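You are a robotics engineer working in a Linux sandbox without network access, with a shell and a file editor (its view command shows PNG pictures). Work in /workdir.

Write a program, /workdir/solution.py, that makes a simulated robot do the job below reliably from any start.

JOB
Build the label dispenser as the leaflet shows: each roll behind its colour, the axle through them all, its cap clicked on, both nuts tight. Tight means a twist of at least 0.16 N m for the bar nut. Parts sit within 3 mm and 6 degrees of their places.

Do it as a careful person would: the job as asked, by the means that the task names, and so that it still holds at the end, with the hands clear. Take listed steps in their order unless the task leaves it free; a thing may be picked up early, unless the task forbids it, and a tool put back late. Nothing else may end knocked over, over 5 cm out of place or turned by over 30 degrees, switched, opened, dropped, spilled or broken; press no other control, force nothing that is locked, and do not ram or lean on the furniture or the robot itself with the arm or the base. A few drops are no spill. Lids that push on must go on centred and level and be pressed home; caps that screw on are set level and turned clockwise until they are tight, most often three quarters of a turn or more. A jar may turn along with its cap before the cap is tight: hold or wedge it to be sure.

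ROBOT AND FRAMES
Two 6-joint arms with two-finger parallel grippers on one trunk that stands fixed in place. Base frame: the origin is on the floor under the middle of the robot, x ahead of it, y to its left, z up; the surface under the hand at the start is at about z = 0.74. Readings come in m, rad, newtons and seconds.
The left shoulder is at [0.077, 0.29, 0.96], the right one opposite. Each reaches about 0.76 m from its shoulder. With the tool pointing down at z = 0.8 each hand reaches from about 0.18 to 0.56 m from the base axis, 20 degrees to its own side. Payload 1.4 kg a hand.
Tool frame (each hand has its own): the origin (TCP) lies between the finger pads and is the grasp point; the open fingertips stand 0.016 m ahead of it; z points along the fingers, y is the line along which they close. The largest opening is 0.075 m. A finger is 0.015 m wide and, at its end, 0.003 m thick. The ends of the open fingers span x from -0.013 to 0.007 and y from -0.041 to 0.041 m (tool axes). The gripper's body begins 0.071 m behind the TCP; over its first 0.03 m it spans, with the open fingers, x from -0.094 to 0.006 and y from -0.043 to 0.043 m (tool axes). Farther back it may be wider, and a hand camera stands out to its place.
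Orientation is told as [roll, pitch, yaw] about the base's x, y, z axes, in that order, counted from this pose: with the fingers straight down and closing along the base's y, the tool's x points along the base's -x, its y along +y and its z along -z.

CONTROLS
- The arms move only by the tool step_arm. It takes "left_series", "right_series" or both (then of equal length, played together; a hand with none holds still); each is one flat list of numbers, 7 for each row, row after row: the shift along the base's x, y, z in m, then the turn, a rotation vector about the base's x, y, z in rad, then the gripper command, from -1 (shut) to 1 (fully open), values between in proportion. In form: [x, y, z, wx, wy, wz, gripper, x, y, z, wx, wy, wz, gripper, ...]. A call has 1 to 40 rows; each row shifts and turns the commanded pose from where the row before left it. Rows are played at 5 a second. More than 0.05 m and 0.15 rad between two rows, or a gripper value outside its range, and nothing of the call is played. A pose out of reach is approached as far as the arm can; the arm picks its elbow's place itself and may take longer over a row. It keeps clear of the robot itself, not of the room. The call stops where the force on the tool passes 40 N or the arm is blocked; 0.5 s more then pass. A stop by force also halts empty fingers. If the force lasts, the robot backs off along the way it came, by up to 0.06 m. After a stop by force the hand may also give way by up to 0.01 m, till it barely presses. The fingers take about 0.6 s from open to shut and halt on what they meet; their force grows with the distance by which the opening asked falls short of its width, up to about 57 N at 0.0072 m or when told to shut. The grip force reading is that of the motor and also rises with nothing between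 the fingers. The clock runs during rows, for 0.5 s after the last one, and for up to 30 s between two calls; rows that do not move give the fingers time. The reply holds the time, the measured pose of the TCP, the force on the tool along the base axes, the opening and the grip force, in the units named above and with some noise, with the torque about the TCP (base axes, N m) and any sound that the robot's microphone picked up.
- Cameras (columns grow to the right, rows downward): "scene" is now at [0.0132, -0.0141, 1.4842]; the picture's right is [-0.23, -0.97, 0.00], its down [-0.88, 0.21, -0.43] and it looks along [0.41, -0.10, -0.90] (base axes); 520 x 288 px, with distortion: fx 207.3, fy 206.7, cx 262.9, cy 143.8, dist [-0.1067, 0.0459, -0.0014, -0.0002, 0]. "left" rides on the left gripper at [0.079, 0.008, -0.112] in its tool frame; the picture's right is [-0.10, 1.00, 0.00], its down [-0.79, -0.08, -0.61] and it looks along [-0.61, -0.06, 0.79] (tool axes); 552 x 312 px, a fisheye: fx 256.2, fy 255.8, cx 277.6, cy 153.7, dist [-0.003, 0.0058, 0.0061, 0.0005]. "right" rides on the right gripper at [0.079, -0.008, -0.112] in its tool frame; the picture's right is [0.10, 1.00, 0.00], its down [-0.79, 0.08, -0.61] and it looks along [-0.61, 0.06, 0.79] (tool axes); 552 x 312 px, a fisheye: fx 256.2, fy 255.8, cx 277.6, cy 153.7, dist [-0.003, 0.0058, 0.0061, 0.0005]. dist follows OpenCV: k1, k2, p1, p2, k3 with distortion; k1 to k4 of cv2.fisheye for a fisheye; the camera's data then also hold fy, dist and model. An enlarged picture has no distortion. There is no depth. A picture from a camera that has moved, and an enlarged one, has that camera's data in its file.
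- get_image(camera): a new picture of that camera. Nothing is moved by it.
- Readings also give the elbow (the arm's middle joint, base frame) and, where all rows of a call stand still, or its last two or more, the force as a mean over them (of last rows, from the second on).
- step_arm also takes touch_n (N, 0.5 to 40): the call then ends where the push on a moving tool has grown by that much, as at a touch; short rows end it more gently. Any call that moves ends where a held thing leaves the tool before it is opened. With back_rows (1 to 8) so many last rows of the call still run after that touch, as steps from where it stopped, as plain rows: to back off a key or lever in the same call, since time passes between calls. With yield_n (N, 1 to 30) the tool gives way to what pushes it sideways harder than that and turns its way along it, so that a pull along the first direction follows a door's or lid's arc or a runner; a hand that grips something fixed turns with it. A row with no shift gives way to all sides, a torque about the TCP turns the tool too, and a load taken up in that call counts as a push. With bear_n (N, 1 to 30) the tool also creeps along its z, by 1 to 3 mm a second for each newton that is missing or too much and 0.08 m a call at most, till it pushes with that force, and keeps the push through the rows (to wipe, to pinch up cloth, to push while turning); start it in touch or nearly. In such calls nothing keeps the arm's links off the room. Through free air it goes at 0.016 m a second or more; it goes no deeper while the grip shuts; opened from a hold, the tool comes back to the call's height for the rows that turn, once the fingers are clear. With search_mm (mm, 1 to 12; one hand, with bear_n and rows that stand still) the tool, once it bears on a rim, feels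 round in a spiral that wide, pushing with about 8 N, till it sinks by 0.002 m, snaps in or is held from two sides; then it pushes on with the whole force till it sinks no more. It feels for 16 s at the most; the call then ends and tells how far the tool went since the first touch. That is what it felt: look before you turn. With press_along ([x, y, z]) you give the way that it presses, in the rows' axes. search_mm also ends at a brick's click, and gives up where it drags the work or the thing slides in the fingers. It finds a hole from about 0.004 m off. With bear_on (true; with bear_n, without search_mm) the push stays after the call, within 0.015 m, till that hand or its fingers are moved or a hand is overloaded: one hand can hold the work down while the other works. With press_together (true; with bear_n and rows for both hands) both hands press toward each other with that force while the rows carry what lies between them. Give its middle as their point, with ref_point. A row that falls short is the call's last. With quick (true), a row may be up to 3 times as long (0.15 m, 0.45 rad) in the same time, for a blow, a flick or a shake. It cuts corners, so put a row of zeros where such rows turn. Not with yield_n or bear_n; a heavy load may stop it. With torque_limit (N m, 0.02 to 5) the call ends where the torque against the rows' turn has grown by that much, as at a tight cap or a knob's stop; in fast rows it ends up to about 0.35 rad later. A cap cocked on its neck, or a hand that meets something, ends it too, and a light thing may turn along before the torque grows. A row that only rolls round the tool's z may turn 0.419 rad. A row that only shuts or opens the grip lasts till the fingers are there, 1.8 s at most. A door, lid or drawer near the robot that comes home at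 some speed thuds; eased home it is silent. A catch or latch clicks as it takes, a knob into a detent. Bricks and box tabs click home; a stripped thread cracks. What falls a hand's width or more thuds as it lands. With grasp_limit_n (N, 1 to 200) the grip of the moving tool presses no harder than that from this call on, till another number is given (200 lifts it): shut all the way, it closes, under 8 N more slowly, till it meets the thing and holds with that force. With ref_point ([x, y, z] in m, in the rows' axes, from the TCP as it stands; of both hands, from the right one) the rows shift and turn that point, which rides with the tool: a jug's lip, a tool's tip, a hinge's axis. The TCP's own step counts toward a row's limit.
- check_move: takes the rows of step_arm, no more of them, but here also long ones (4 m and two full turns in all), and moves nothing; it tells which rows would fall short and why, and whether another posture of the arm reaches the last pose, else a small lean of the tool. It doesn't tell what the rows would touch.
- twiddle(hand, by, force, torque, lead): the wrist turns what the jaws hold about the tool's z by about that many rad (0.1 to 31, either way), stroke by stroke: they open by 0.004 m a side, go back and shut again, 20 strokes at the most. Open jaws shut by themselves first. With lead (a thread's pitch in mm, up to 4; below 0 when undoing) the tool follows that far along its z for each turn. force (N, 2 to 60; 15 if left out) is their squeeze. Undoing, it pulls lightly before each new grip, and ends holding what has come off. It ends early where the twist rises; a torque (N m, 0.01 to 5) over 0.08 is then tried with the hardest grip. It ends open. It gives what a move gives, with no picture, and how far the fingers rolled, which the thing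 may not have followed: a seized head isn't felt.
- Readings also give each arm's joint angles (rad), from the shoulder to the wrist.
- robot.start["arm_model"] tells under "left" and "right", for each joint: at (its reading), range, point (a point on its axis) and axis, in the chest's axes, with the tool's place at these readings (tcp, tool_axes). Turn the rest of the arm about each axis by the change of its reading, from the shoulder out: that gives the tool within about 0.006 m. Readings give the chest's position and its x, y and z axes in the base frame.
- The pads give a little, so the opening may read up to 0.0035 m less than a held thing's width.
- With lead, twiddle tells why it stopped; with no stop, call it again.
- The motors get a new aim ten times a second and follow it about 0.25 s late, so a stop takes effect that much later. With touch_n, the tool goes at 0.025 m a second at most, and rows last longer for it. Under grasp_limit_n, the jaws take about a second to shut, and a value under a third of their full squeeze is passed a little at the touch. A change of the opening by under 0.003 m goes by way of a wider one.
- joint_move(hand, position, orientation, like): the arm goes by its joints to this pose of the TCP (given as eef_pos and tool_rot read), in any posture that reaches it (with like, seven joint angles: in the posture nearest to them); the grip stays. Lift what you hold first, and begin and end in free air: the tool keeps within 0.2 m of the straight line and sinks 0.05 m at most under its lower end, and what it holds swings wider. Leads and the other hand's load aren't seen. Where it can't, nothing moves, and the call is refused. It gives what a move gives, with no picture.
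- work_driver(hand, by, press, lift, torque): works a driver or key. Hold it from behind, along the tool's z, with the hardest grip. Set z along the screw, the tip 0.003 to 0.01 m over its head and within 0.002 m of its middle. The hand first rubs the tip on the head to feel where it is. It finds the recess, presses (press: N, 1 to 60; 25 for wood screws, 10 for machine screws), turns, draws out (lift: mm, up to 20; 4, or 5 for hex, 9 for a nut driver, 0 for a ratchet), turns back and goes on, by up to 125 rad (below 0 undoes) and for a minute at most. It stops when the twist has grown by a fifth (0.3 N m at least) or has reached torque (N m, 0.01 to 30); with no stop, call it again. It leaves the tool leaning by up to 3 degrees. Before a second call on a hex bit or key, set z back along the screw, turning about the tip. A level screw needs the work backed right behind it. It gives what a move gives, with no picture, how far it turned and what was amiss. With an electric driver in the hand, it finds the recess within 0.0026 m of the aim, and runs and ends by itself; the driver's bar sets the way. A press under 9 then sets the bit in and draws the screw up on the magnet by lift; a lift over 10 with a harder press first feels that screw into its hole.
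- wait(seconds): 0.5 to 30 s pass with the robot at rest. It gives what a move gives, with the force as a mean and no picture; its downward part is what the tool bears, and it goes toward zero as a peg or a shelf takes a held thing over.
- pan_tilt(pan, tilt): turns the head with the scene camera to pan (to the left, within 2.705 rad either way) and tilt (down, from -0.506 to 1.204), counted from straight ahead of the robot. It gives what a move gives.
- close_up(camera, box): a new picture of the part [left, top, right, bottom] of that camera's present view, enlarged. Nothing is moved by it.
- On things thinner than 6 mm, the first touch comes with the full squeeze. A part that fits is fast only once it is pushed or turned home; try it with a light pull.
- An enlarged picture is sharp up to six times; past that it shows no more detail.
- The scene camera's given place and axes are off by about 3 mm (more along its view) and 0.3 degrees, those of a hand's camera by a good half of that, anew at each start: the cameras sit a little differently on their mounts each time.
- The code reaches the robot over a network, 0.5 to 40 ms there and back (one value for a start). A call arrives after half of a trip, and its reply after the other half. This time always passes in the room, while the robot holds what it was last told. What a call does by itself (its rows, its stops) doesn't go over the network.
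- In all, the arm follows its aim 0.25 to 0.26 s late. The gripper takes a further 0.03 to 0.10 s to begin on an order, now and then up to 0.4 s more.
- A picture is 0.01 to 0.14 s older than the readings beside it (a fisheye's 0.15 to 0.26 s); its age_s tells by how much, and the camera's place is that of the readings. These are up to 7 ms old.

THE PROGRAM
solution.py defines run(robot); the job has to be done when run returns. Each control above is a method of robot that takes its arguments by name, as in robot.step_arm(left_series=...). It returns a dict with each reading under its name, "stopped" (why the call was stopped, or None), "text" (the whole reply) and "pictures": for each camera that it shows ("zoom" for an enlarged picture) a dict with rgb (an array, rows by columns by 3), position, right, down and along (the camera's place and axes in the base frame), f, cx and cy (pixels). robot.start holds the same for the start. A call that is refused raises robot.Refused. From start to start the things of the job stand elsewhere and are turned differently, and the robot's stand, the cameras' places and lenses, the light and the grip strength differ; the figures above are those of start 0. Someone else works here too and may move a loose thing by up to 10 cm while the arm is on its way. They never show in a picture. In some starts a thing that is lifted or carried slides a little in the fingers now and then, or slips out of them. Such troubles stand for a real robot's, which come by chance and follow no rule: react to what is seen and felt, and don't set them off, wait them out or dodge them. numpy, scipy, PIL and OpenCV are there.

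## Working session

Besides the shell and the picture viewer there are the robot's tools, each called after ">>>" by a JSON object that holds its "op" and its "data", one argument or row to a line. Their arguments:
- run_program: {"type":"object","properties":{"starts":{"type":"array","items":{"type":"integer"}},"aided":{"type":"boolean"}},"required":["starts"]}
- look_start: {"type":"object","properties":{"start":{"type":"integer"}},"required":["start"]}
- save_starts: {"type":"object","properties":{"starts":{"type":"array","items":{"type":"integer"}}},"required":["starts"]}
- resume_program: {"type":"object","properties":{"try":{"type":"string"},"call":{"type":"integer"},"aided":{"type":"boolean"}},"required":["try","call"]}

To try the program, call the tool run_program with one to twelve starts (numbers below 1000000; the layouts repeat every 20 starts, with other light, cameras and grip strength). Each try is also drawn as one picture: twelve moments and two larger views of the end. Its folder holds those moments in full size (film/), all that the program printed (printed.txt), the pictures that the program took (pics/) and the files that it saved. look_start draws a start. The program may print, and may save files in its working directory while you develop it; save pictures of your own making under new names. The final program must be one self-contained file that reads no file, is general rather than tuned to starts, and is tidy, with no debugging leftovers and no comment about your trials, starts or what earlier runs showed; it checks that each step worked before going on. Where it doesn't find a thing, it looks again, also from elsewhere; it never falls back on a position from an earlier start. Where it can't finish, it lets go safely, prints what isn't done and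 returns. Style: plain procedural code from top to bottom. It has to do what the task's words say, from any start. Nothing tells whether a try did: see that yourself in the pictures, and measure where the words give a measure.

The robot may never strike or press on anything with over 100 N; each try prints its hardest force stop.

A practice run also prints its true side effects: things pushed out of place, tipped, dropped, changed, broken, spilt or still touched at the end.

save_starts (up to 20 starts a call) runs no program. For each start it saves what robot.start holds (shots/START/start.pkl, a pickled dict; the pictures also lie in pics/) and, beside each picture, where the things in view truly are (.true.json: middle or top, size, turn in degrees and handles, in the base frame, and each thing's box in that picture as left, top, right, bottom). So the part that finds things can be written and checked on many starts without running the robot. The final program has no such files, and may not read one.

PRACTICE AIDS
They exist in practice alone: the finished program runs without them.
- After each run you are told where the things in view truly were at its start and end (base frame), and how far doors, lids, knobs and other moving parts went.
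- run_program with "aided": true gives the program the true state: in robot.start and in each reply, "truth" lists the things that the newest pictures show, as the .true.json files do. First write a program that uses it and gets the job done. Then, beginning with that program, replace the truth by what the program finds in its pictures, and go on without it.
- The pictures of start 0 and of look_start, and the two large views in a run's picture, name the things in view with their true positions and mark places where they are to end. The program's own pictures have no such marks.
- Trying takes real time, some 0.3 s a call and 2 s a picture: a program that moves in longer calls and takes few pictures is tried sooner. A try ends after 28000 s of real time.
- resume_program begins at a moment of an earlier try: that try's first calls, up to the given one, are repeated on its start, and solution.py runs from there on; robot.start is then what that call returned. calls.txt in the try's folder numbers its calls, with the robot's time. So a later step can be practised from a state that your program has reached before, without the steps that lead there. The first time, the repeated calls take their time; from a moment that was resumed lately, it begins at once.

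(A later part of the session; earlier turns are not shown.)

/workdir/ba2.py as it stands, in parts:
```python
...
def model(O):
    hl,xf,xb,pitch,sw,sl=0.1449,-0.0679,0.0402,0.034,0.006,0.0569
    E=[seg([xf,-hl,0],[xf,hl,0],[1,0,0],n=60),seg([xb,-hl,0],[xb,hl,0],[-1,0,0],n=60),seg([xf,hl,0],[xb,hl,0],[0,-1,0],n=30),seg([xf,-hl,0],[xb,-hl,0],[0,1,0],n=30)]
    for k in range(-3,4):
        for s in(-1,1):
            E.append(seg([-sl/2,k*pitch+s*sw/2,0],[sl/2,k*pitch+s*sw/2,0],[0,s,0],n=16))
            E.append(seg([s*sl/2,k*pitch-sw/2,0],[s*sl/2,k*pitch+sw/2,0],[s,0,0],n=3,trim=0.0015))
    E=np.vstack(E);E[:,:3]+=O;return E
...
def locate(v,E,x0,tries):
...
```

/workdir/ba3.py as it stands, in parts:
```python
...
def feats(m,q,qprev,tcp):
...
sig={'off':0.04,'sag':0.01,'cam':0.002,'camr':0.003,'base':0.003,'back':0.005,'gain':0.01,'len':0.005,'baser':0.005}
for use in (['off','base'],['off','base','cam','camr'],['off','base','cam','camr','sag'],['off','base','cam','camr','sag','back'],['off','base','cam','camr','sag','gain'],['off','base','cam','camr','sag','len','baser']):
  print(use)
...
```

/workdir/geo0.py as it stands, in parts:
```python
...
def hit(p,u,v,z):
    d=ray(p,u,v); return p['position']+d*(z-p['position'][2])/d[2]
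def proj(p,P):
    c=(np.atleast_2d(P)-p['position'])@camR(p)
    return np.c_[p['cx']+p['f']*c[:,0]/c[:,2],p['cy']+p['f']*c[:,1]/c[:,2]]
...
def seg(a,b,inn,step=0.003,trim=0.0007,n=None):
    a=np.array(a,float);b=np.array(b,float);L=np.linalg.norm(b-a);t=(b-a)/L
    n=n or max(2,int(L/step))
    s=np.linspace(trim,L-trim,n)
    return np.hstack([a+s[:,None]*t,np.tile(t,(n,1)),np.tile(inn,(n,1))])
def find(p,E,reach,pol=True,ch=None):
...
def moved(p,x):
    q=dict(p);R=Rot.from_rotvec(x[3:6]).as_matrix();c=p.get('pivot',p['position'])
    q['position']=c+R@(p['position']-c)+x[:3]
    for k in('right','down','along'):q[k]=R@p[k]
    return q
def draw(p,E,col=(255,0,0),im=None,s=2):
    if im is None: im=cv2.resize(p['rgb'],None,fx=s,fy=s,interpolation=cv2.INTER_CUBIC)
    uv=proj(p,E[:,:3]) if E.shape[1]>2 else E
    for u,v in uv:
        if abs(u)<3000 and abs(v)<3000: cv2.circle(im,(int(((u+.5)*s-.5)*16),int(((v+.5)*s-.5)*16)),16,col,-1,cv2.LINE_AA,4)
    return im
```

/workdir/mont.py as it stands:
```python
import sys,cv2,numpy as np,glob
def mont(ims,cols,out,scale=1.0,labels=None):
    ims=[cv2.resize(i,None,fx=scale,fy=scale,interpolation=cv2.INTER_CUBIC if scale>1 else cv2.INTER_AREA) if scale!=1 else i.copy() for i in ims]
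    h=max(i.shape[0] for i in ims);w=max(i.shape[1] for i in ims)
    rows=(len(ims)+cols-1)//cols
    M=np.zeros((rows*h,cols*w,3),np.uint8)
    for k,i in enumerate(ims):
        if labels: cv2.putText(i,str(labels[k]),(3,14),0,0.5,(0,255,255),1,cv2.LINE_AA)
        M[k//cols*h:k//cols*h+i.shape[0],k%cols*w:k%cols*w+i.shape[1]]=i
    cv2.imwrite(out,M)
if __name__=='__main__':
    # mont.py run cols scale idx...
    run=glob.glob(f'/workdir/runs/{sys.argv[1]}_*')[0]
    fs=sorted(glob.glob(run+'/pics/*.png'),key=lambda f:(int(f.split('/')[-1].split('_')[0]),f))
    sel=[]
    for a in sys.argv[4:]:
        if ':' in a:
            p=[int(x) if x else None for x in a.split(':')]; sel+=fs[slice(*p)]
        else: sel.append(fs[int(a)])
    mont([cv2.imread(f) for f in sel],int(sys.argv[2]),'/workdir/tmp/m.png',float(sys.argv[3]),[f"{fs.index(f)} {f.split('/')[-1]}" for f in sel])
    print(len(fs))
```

View /workdir/tmp/m.png

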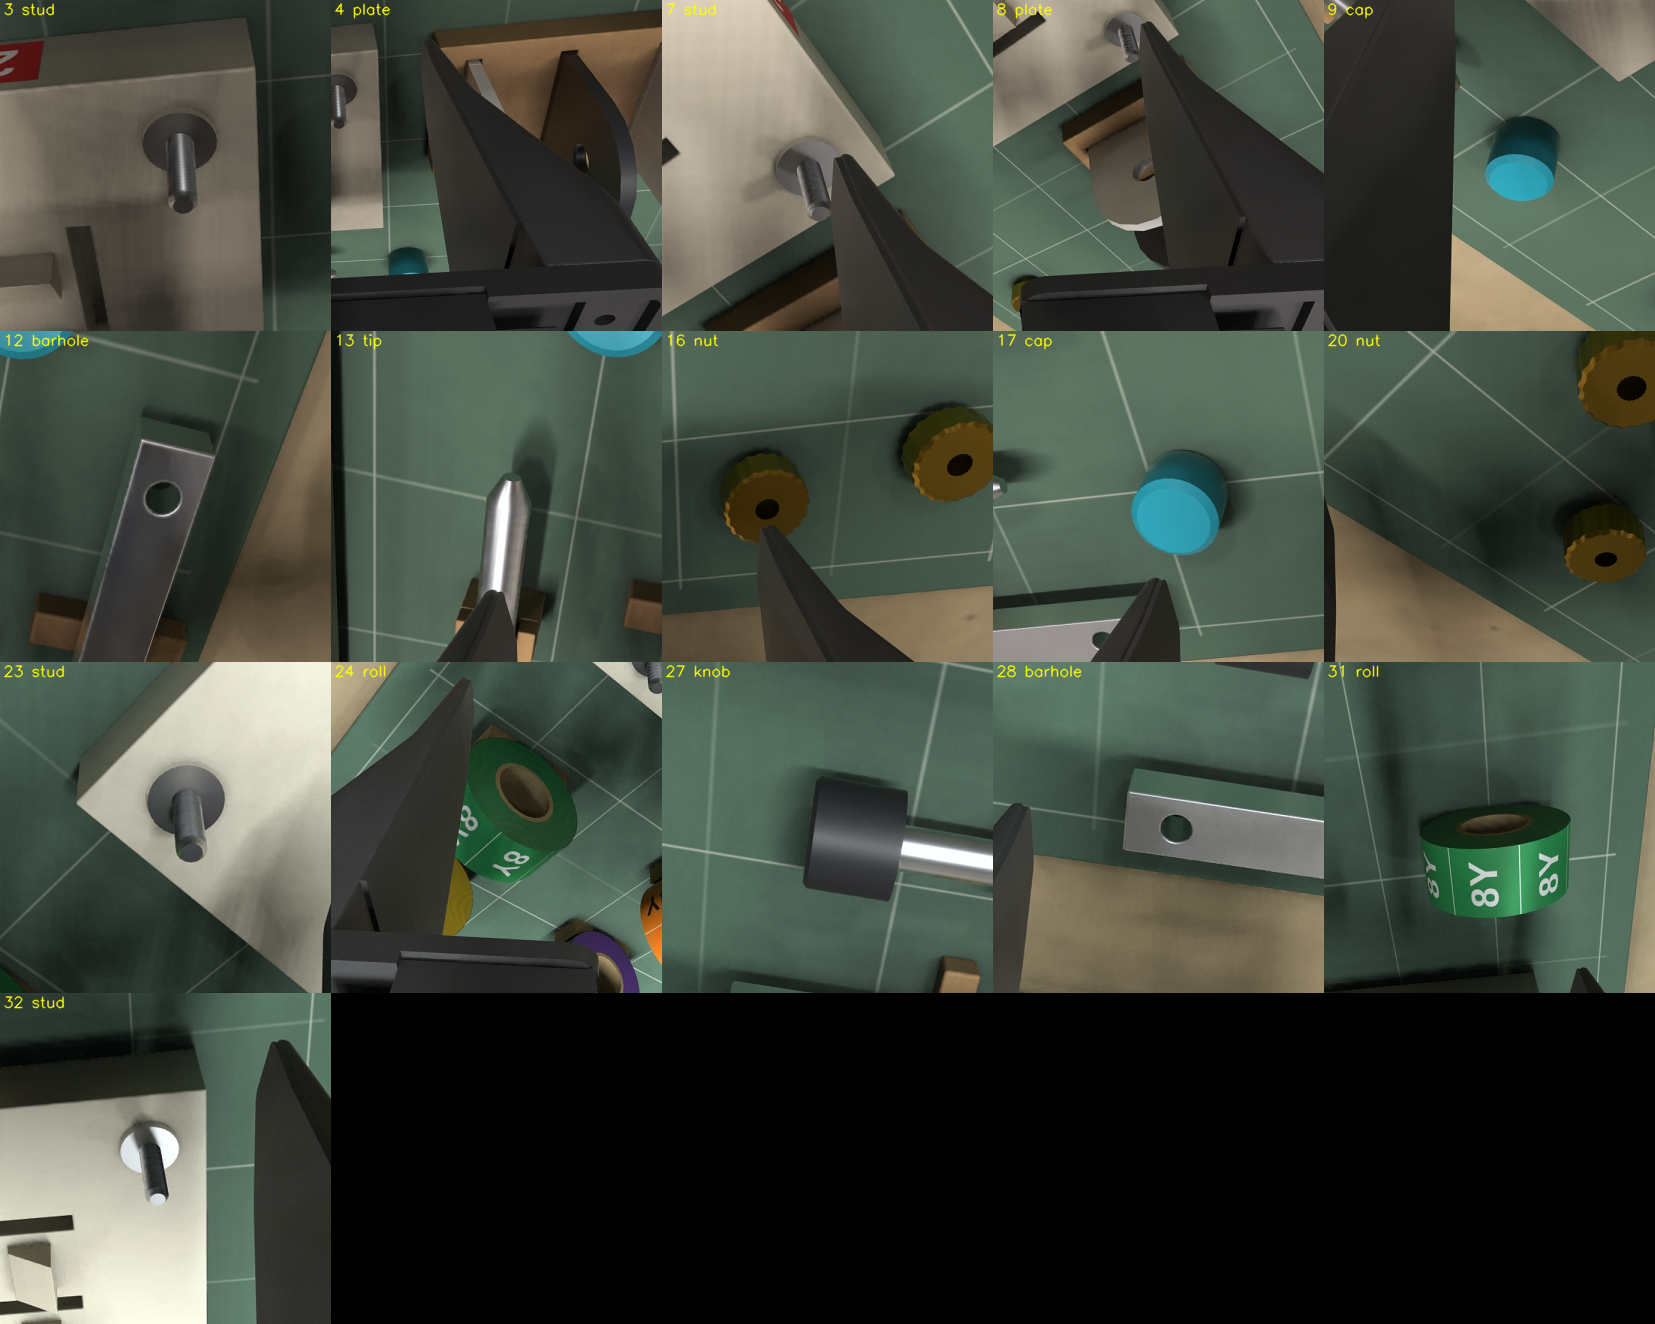

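View /workdir/tmp/m1.png

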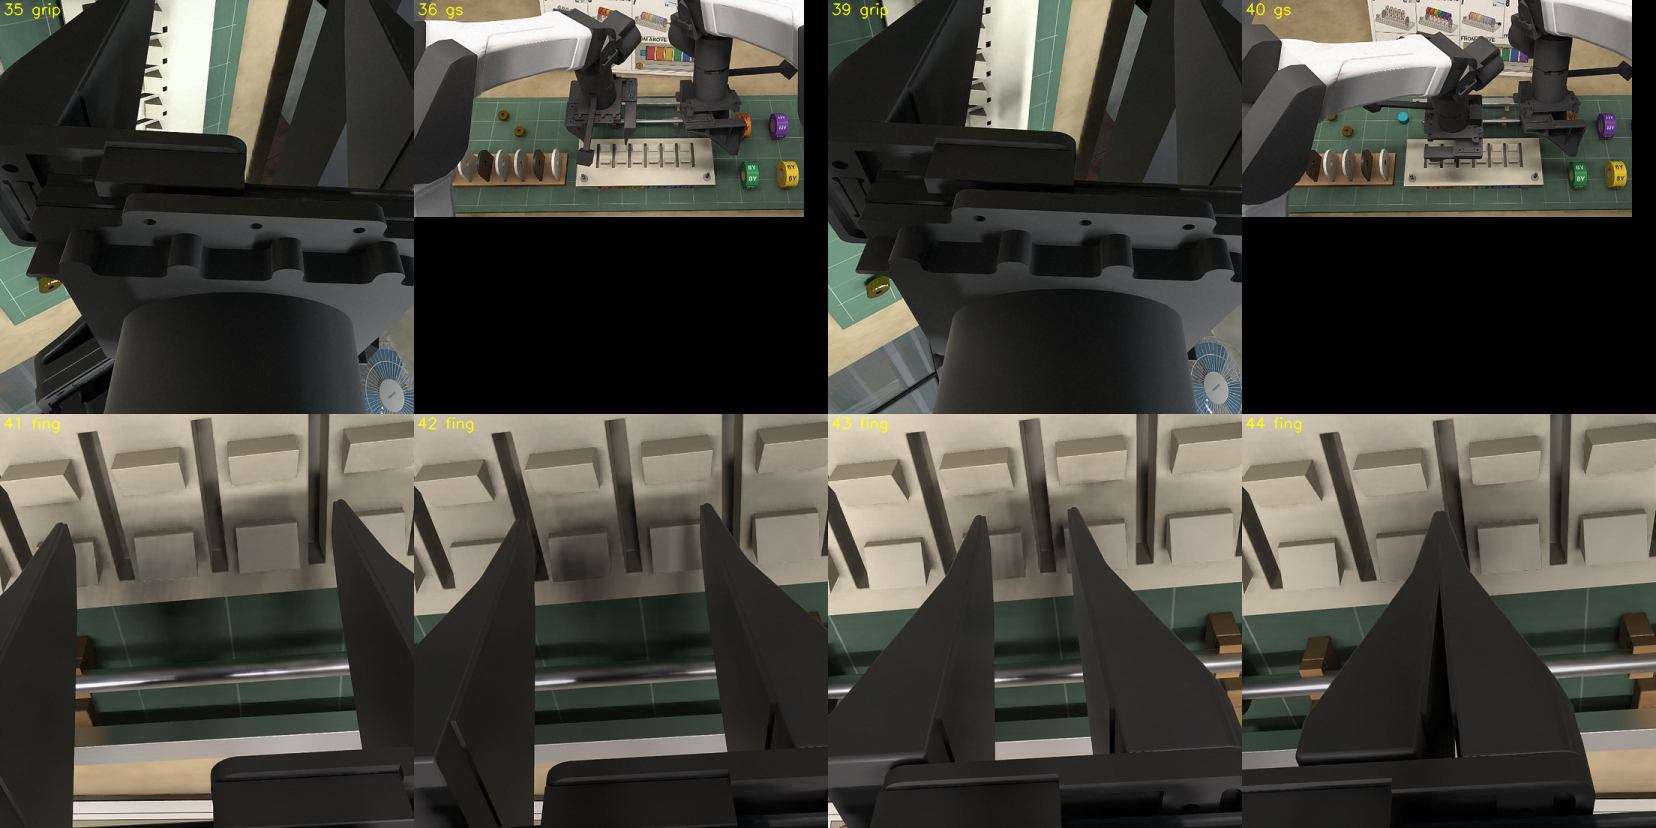

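```bash
cd /workdir; sed -i 's/^for use in (\[/if __name__=="__main__":\n for use in ([/' ba3.py; python3 - <<'EOF'
s=open('/workdir/ba3.py').read()
a,b=s.split('if __name__=="__main__":\n')
open('/workdir/ba3.py','w').write(a)
EOF
cat > dims.py <<'EOF'
from ba3 import *
from mont import mont
use=['off','base','cam','camr','sag']
Z={}
for h in('left','right'):
    O,m,D=out[3,h]
    A=np.vstack([np.hstack([feats(m,d[4][h+'_joint angles'],0*np.array(m['at']),None)[0][k] for k in use]) for d in D]);b=np.concatenate([d[1] for d in D])
    S=np.concatenate([[sig[k]]*n for k,n in zip(use,(6,3,3,3,4))]);w=np.tile([1/5e-4]*3+[1/0.002]*3,len(D))
    Z[h]=np.linalg.lstsq(np.vstack([A*w[:,None],np.diag(1/S)]),np.r_[b*w,0*S],rcond=None)[0]
L=pickle.load(open('runs/006_start3/log.pkl','rb'));E=model(O)
V={}
for i,(t,h,p,l) in enumerate(L):
    if i==0 or h=='scene' or t=='full':continue
    v=dict(p,pivot=np.array(l[h+'_eef_pos']))
    if t=='base' or t=='fing':
        m=out[3,h][1];x0=np.hstack([feats(m,l[h+'_joint angles'],0*np.array(m['at']),None)[0][k] for k in use])@Z[h]
        s,x=locate(v,E,x0,1)
        if s<130 or np.abs(x-x0)[:3].max()>0.003:x=x0
        print(i,s,(x-x0)*1e3)
    V[i]=moved(v,x)
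pickle.dump(V,open('tmp/V6.pkl','wb'))
EOF
python3 dims.py
cat >> geo0.py <<'EOF'
def lathe(prof,c,ax,cam,n=40):
    """edges of a convex solid of revolution"""
    ax=np.array(ax,float);c=np.array(c,float);u=np.cross(ax,[0.3,0.5,0.8]);u/=np.linalg.norm(u);w=np.cross(ax,u)
    d=cam-c;dh=d@ax;dr=np.hypot(d@u,d@w);a0=np.arctan2(d@w,d@u)
    out=[];vis=[]
    th=np.linspace(0,2*np.pi,n,endpoint=False);e=np.outer(np.cos(th),u)+np.outer(np.sin(th),w);t=np.cross(ax,e)
    def front(k):
        (r0,h0),(r1,h1)=prof[k],prof[k+1];nr,nh=h1-h0,r0-r1
        return nr*(e@d-r0)+nh*(dh-h0)>0.05*np.hypot(nr,nh)*np.linalg.norm(d)
    for k in range(1,len(prof)-1):
        r,h=prof[k];out.append(np.hstack([c+r*e+h*ax,t,e]));vis.append(front(k-1)|front(k))
    for k in range(len(prof)-1):
        (r0,h0),(r1,h1)=prof[k],prof[k+1];nr,nh=h1-h0,r0-r1
        if abs(nr)<0.003:continue
        cs=np.clip((r0-nh/nr*(dh-h0))/dr,-1,1)
        for s in(-1,1):
            a=a0+s*np.arccos(cs);ee=np.cos(a)*u+np.sin(a)*w
            out.append(seg(c+r0*ee+h0*ax,c+r1*ee+h1*ax,ee,n=14));vis.append(np.ones(14,bool))
    return np.vstack(out),np.concatenate(vis)
def ring(r,c,ax,n=40):
    ax=np.array(ax,float);u=np.cross(ax,[0.3,0.5,0.8]);u/=np.linalg.norm(u);w=np.cross(ax,u)
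    th=np.linspace(0,2*np.pi,n,endpoint=False);e=np.outer(np.cos(th),u)+np.outer(np.sin(th),w)
    return np.hstack([np.array(c)+r*e,np.cross(ax,e),e]),np.ones(n,bool)
def cat(*a): return np.vstack([x[0] for x in a]),np.concatenate([x[1] for x in a])
def fitdims(views,fn,d0,reaches=(20,14,10,6,4,3,2),shift=0.0004,sd=0.003):
    d0=np.array(d0,float);z=np.r_[d0,np.zeros(3*len(views))];n=len(d0)
    def mv(z): return [moved(v,np.r_[z[n+3*k:n+3*k+3],0,0,0]) for k,v in enumerate(views)]
    for reach in reaches:
        ob=[]
        for v in mv(z):
            E,vis=fn(z[:n],v['position']);q,nn,ok=find(v,E,reach,False);ob.append((q,nn,ok&vis))
        def f(z):
            return np.concatenate([((proj(v,fn(z[:n],v['position'])[0][:,:3])-o[0])*o[1]).sum(1)[o[2]] for v,o in zip(mv(z),ob)]+[z[n:]/shift,(z[:n]-d0)/sd])
        z=least_squares(f,z,loss='cauchy',f_scale=reach/4,x_scale=0.001,max_nfev=15).x
    ims=[]
    for v in mv(z):
        E,vis=fn(z[:n],v['position']);ims.append(draw(v,E[vis],s=1)[...,::-1])
    return z[:n],ims
EOF
cat > dims2.py <<'EOF'
from geo0 import *
from mont import mont
V=pickle.load(open('tmp/V6.pkl','rb'));ims=[]
def go(name,idx,fn,d0,**k):
    d,im=fitdims([V[i] for i in idx],fn,np.array(d0)/1e3,**k);print(name,(d*1e3).round(2));ims.extend(im[:3])
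Z=[0,0,1];Yv=[0,1,0]
def stud(d,cam):
    x,y,r,h,rw,hw,rt=d;c=[0.331+x,y*np.sign(cam[1]),0.769]
    return cat(lathe([(0,0),(r,0.002),(r,h-0.001),(rt,h),(0,h)],c,Z,cam),ring(rw,np.add(c,[0,0,hw]),Z))
go('stud x y r h rw hw rt',[3,23,32,7],stud,[-52,129,3,23,8,0.5,2])
def hole(d,cam):
    x,y,z,r,w,l=d;s=np.sign(cam[1])
    E=np.vstack([seg([x+k*w,s*0.1,z],[x+k*w,s*l,z],Z,n=20) for k in(-1,1)]+[seg([x-w,s*l,z],[x+w,s*l,z],Z,n=10)])
    return cat(ring(r,[x,s*y,z],Z),(E,np.ones(len(E),bool)))
go('bar x y z r w l',[12,28],hole,[469,129,771,4,8,140])
go('tip x y z r rt lt',[13],lambda d,cam:lathe([(0,-0.03),(d[3],-0.03),(d[3],-d[5]),(d[4],0),(0,0)],d[:3],Yv,cam),[417,117,768,5,2,8],sd=0.001)
go('knob x y z r R l',[27],lambda d,cam:cat(lathe([(0,0),(d[4]-.001,0),(d[4],.001),(d[4],d[5]),(0,d[5])],d[:3],Yv,cam),lathe([(0,d[5]),(d[3],d[5]),(d[3],0.05),(0,0.05)],d[:3],Yv,cam)),[417,-125,768,5,12,20],sd=0.001)
go('cap x y z R rt h',[17,9],lambda d,cam:lathe([(0,0),(d[3],0),(d[3],d[5]-d[3]+d[4]),(d[4],d[5]),(0,d[5])],d[:3],Z,cam),[432,160,749,12,10,20],sd=0.001)
go('roll x y z R r1 r2 w',[24,31],lambda d,cam:cat(lathe([(0,-d[6]),(d[3],-d[6]),(d[3],d[6]),(0,d[6])],d[:3],Yv,cam),*[ring(r,d[:3]+[0,d[6]*np.sign(cam[1]-d[1]),0],Yv) for r in d[4:6]]),[282,-215,779,27,13,11,12],sd=0.001)
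for i,u,v in[(16,175,297),(16,496,222),(20,469,380),(20,512,95)]:
    for z in(0.763,0.767):print(i,hit(V[i],u,v,z))
mont(ims,4,'tmp/m.png',0.7)
EOF
python3 dims2.py
```

```text
2 268 [ 0.8539  0.5615  1.0049 -3.8519  3.4955 -2.224 ]
6 330 [-0.0565  0.8331  0.9234 -3.1334  3.1776 -2.6426]
11 204 [ 0.9557 -1.5292  2.0313 -6.6054 -1.2586 -3.0801]
15 108 [0. 0. 0. 0. 0. 0.]
19 6 [0. 0. 0. 0. 0. 0.]
22 211 [-0.2598 -0.7491  0.307   1.6542  3.6415 -1.2677]
26 139 [0. 0. 0. 0. 0. 0.]
30 259 [ 0.713  -0.2394  0.9657  2.0943  6.8409 -3.1895]
34 192 [-0.7137 -0.0966  0.8775  0.5385 -0.9313 -9.9674]
38 160 [-1.2347  1.1299  0.7001  0.1228  3.8357 -5.6181]
41 134 [ 0.8689  1.3032  0.8108 -1.2244  0.0142 -0.7091]
42 128 [0. 0. 0. 0. 0. 0.]
43 132 [ 0.6     1.1986  0.7045 -0.9849 -0.1421 -1.1109]
44 143 [ 0.6186  1.1466  0.6224 -1.2731  0.1341 -1.0213]
stud x y r h rw hw rt [-51.71 128.18   3.    22.65   8.05   1.58   2.01]
bar x y z r w l [468.   129.47 772.5    3.66   7.72 140.81]
tip x y z r rt lt [416.42 117.85 768.27   4.96   1.99   9.53]
knob x y z r R l [ 416.78 -126.28  767.94    4.46    8.93   20.39]Traceback (most recent call last):
  File "/workdir/dims2.py", line 18, in <module>
    go('cap x y z R rt h',[17,9],lambda d,cam:lathe([(0,0),(d[3],0),(d[3],d[5]-d[3]+d[4]),(d[4],d[5]),(0,d[5])],d[:3],Z,cam),[432,160,749,12,10,20],sd=0.001)
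    ~~^^^^^^^^^^^^^^^^^^^^^^^^^^^^^^^^^^^^^^^^^^^^^^^^^^^^^^^^^^^^^^^^^^^^^^^^^^^^^^^^^^^^^^^^^^^^^^^^^^^^^^^^^^^^^^^^^^^^^^^^^^^^^^^^^^^^^^^^^^^^^^^^^^^^^^^
  File "/workdir/dims2.py", line 5, in go
    d,im=fitdims([V[i] for i in idx],fn,np.array(d0)/1e3,**k);print(name,(d*1e3).round(2));ims.extend(im[:3])
         ~~~~~~~^^^^^^^^^^^^^^^^^^^^^^^^^^^^^^^^^^^^^^^^^^^^^
  File "/workdir/geo0.py", line 87, in fitdims
    z=least_squares(f,z,loss='cauchy',f_scale=reach/4,x_scale=0.001,max_nfev=15).x
      ~~~~~~~~~~~~~^^^^^^^^^^^^^^^^^^^^^^^^^^^^^^^^^^^^^^^^^^^^^^^^^^^^^^^^^^^^^
    return func(*args, **kwargs)
    result = trf(vector_fun.fun, vector_fun.jac, x0, f0, J0, lb, ub, ftol, xtol,
                 gtol, max_nfev, x_scale, loss_function, tr_solver,
                 tr_options.copy(), verbose, callback=callback_wrapped)
    return trf_no_bounds(
        fun, jac, x0, f0, J0, ftol, xtol, gtol, max_nfev, x_scale,
        loss_function, tr_solver, tr_options, verbose, callback=callback)
    f_new = fun(x_new)
    self._update_fun()
    ~~~~~~~~~~~~~~~~^^
    self.f = self.fun_wrapped(xp_copy(self.x))
             ~~~~~~~~~~~~~~~~^^^^^^^^^^^^^^^^^
    return np.atleast_1d(self.fun(x))
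                         ~~~~~~~~^^^
    return self.f(x, *self.args, **self.kwargs)
           ~~~~~~^^^^^^^^^^^^^^^^^^^^^^^^^^^^^^
  File "/workdir/geo0.py", line 86, in f
    return np.concatenate([((proj(v,fn(z[:n],v['position'])[0][:,:3])-o[0])*o[1]).sum(1)[o[2]] for v,o in zip(mv(z),ob)]+[z[n:]/shift,(z[:n]-d0)/sd])
                             ~~~~~~~~~~~~~~~~~~~~~~~~~~~~~~~~~~~~~~~~^~~~~
ValueError: operands could not be broadcast together with shapes (176,2) (148,2) 
```

View /workdir/tmp/m.png

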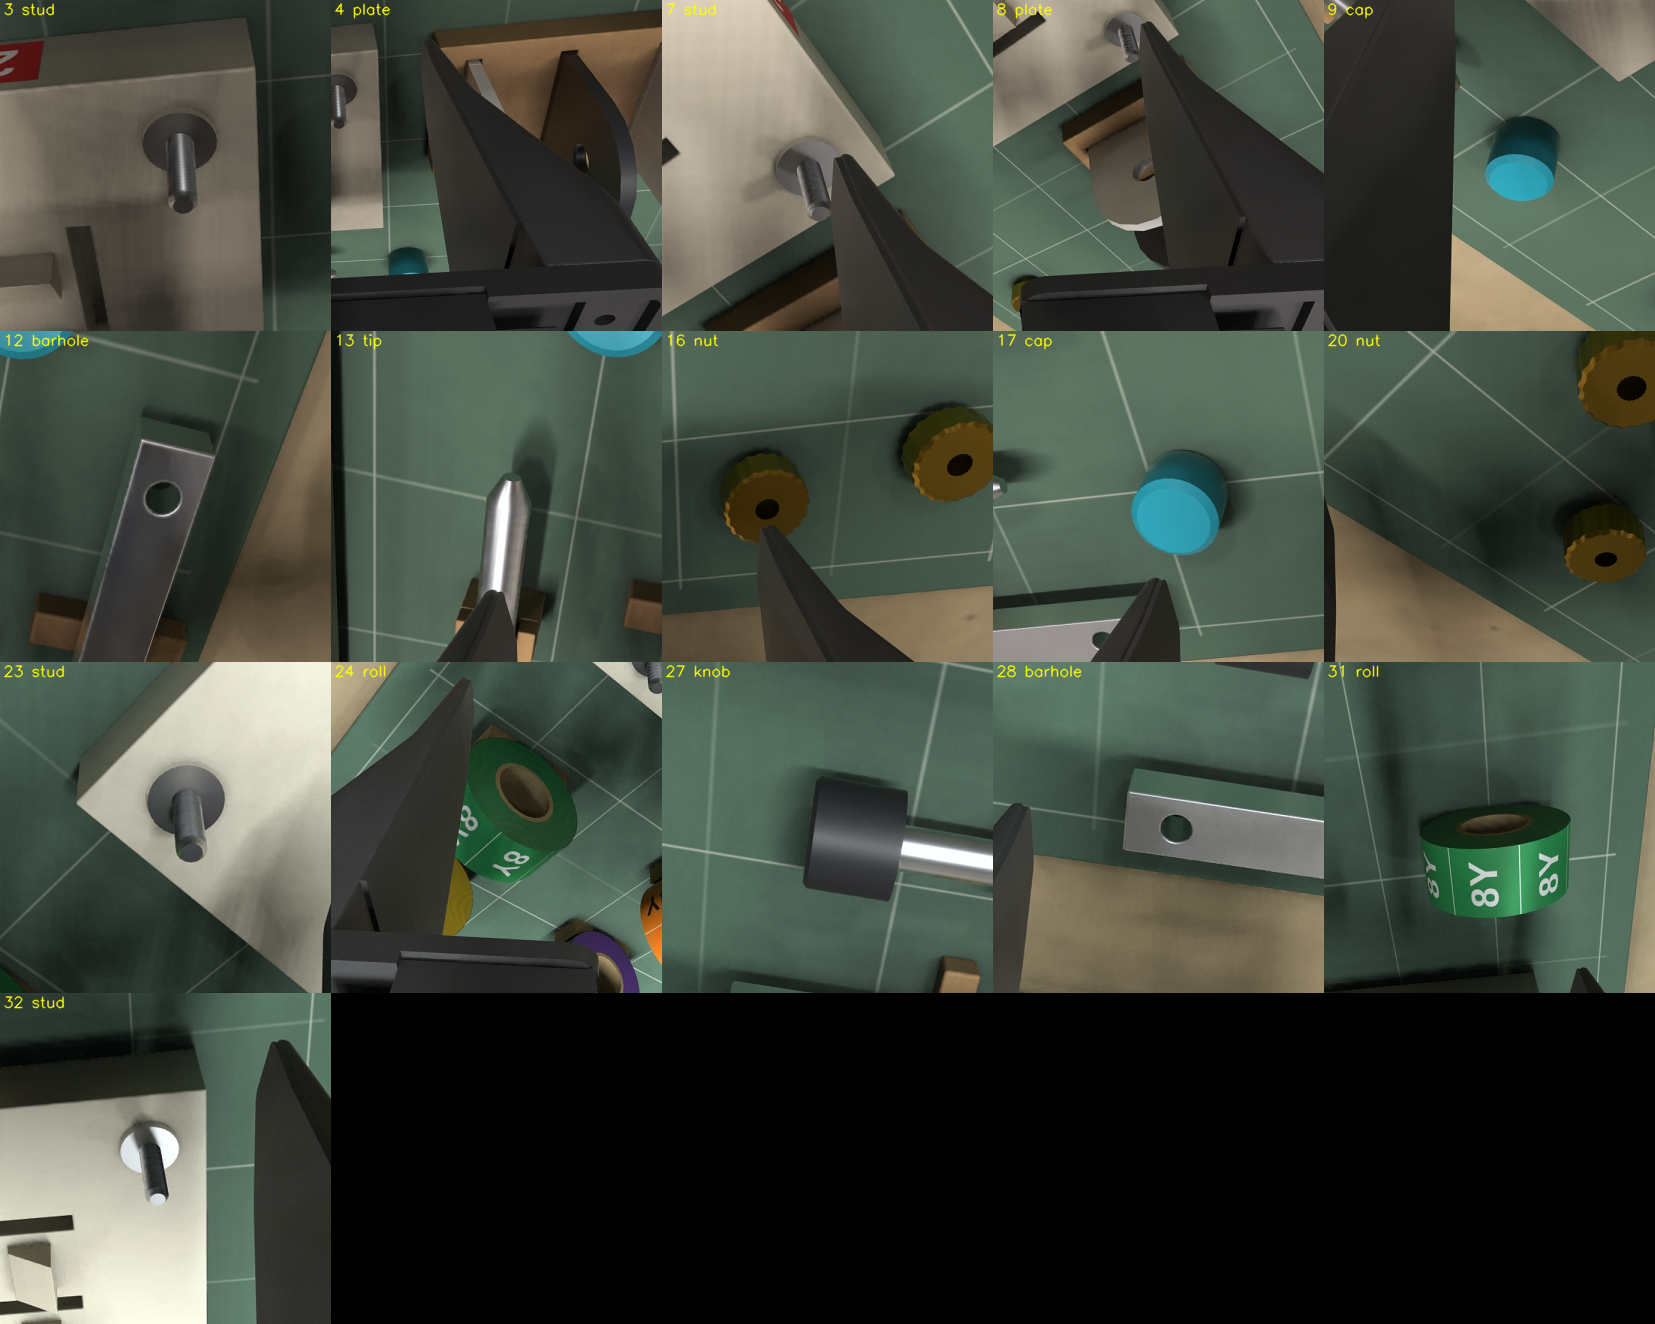

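```bash
cd /workdir; sed -i 's/if abs(nr)<0.003:continue/if k==0 or k==len(prof)-2:continue/' geo0.py; python3 - <<'EOF'
s=open('/workdir/dims2.py').read()
s=s.replace("go('knob x y z r R l',[27],lambda d,cam:cat(lathe([(0,0),(d[4]-.001,0),(d[4],.001),(d[4],d[5]),(0,d[5])],d[:3],Yv,cam),lathe([(0,d[5]),(d[3],d[5]),(d[3],0.05),(0,0.05)],d[:3],Yv,cam)),[417,-125,768,5,12,20],sd=0.001)",
"go('knob x y z r R l',[27],lambda d,cam:cat(lathe([(0,0),(d[4]-.001,0),(d[4],.001),(d[4],d[5]),(0,d[5])],d[:3],Yv,cam),lathe([(0,d[5]),(d[3],d[5]),(d[3],0.05),(0,0.05)],d[:3],Yv,cam)),[417,-126,768,5,12,18],sd=0.0003,shift=0.002)")
s=s[:s.index('for i,u,v in')]
s+='''
nut=lambda d,cam:cat(lathe([(0,d[5]),(d[3],d[5]),(d[3],d[2]),(0,d[2])],[d[0],d[1],0.749],Z,cam),ring(d[4],[d[0],d[1],0.749+d[2]],Z))
a=hit(V[16],175,297,0.765);b=hit(V[16],496,222,0.765)
go('nut x y h R r h0',[16,20],nut,[a[0]*1e3,a[1]*1e3,16,11,3,5])
go('nut x y h R r h0',[16,20],nut,[b[0]*1e3,b[1]*1e3,16,11,3,5])
out=pickle.load(open('tmp/cal.pkl','rb'));D=out[3,'left'][2]
W=pickle.load(open('tmp/views.pkl','rb'))
print([ (i,proj(d[2],[0.307,0.184,0.795]).round()) for i,d in enumerate(D)])
V[100]=W[15];V[101]=W[16];V[102]=V[2];V[103]=V[6];V[104]=W[2];V[105]=W[21];V[106]=W[12];V[107]=W[19]
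def crad(d,cam):
    x1,h,x0,x2,w=d;E=[]
    for k in np.arange(-2.5,3):
        for s in(-1,1):
            y=k*0.034;P=lambda x,yy,z:[0.331+s*x,y+yy,0.769+z]
            E+=[seg(P(x1,-w,h),P(x1,w,h),Z,n=8)]+[seg(P(x1,q,h),P(x0,q,0),Z,n=4) for q in(-w,w)]
    E=np.vstack(E);return E,np.ones(len(E),bool)
go('cradle x1 h x0 x2 w',[101,105,107],crad,[19,12,7,20,10],reaches=(8,6,4,3,2),shift=0.0001)
mont(ims,5,'tmp/m.png',0.6)
'''
open('/workdir/dims2.py','w').write(s)
EOF
python3 dims2.py
```

```text
stud x y r h rw hw rt [-51.72 128.19   3.    22.64   8.05   1.59   2.01]
bar x y z r w l [468.   129.47 772.5    3.66   7.72 140.81]
tip x y z r rt lt [416.42 117.85 768.27   4.96   1.99   9.53]
knob x y z r R l [ 416.99 -126.    768.      4.46   14.57   20.33]
cap x y z R rt h [431.31 160.38 747.06  12.01  12.01  17.99]
roll x y z R r1 r2 w [ 281.17 -214.96  777.79   27.18   12.13   12.12   12.14]
nut x y h R r h0 [443.04 273.85  18.1   12.03   3.26   7.57]
nut x y h R r h0 [436.4  326.07  16.27  12.04   3.29   5.52]
[(0, array([[388.,  66.]])), (1, array([[-230., -324.]])), (2, array([[ 717., -104.]])), (3, array([[ 335., -103.]])), (4, array([[708.,  88.]])), (5, array([[ 683., -159.]])), (6, array([[  659., -1044.]])), (7, array([[300., -30.]])), (8, array([[707., 122.]])), (9, array([[465., 303.]])), (10, array([[ 714., -287.]])), (11, array([[689., 145.]])), (12, array([[-230., -448.]])), (13, array([[1066.,  118.]])), (14, array([[619., -78.]])), (15, array([[431., -17.]]))]
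cradle x1 h x0 x2 w [21.07 10.98  1.49 20.   11.93]
```

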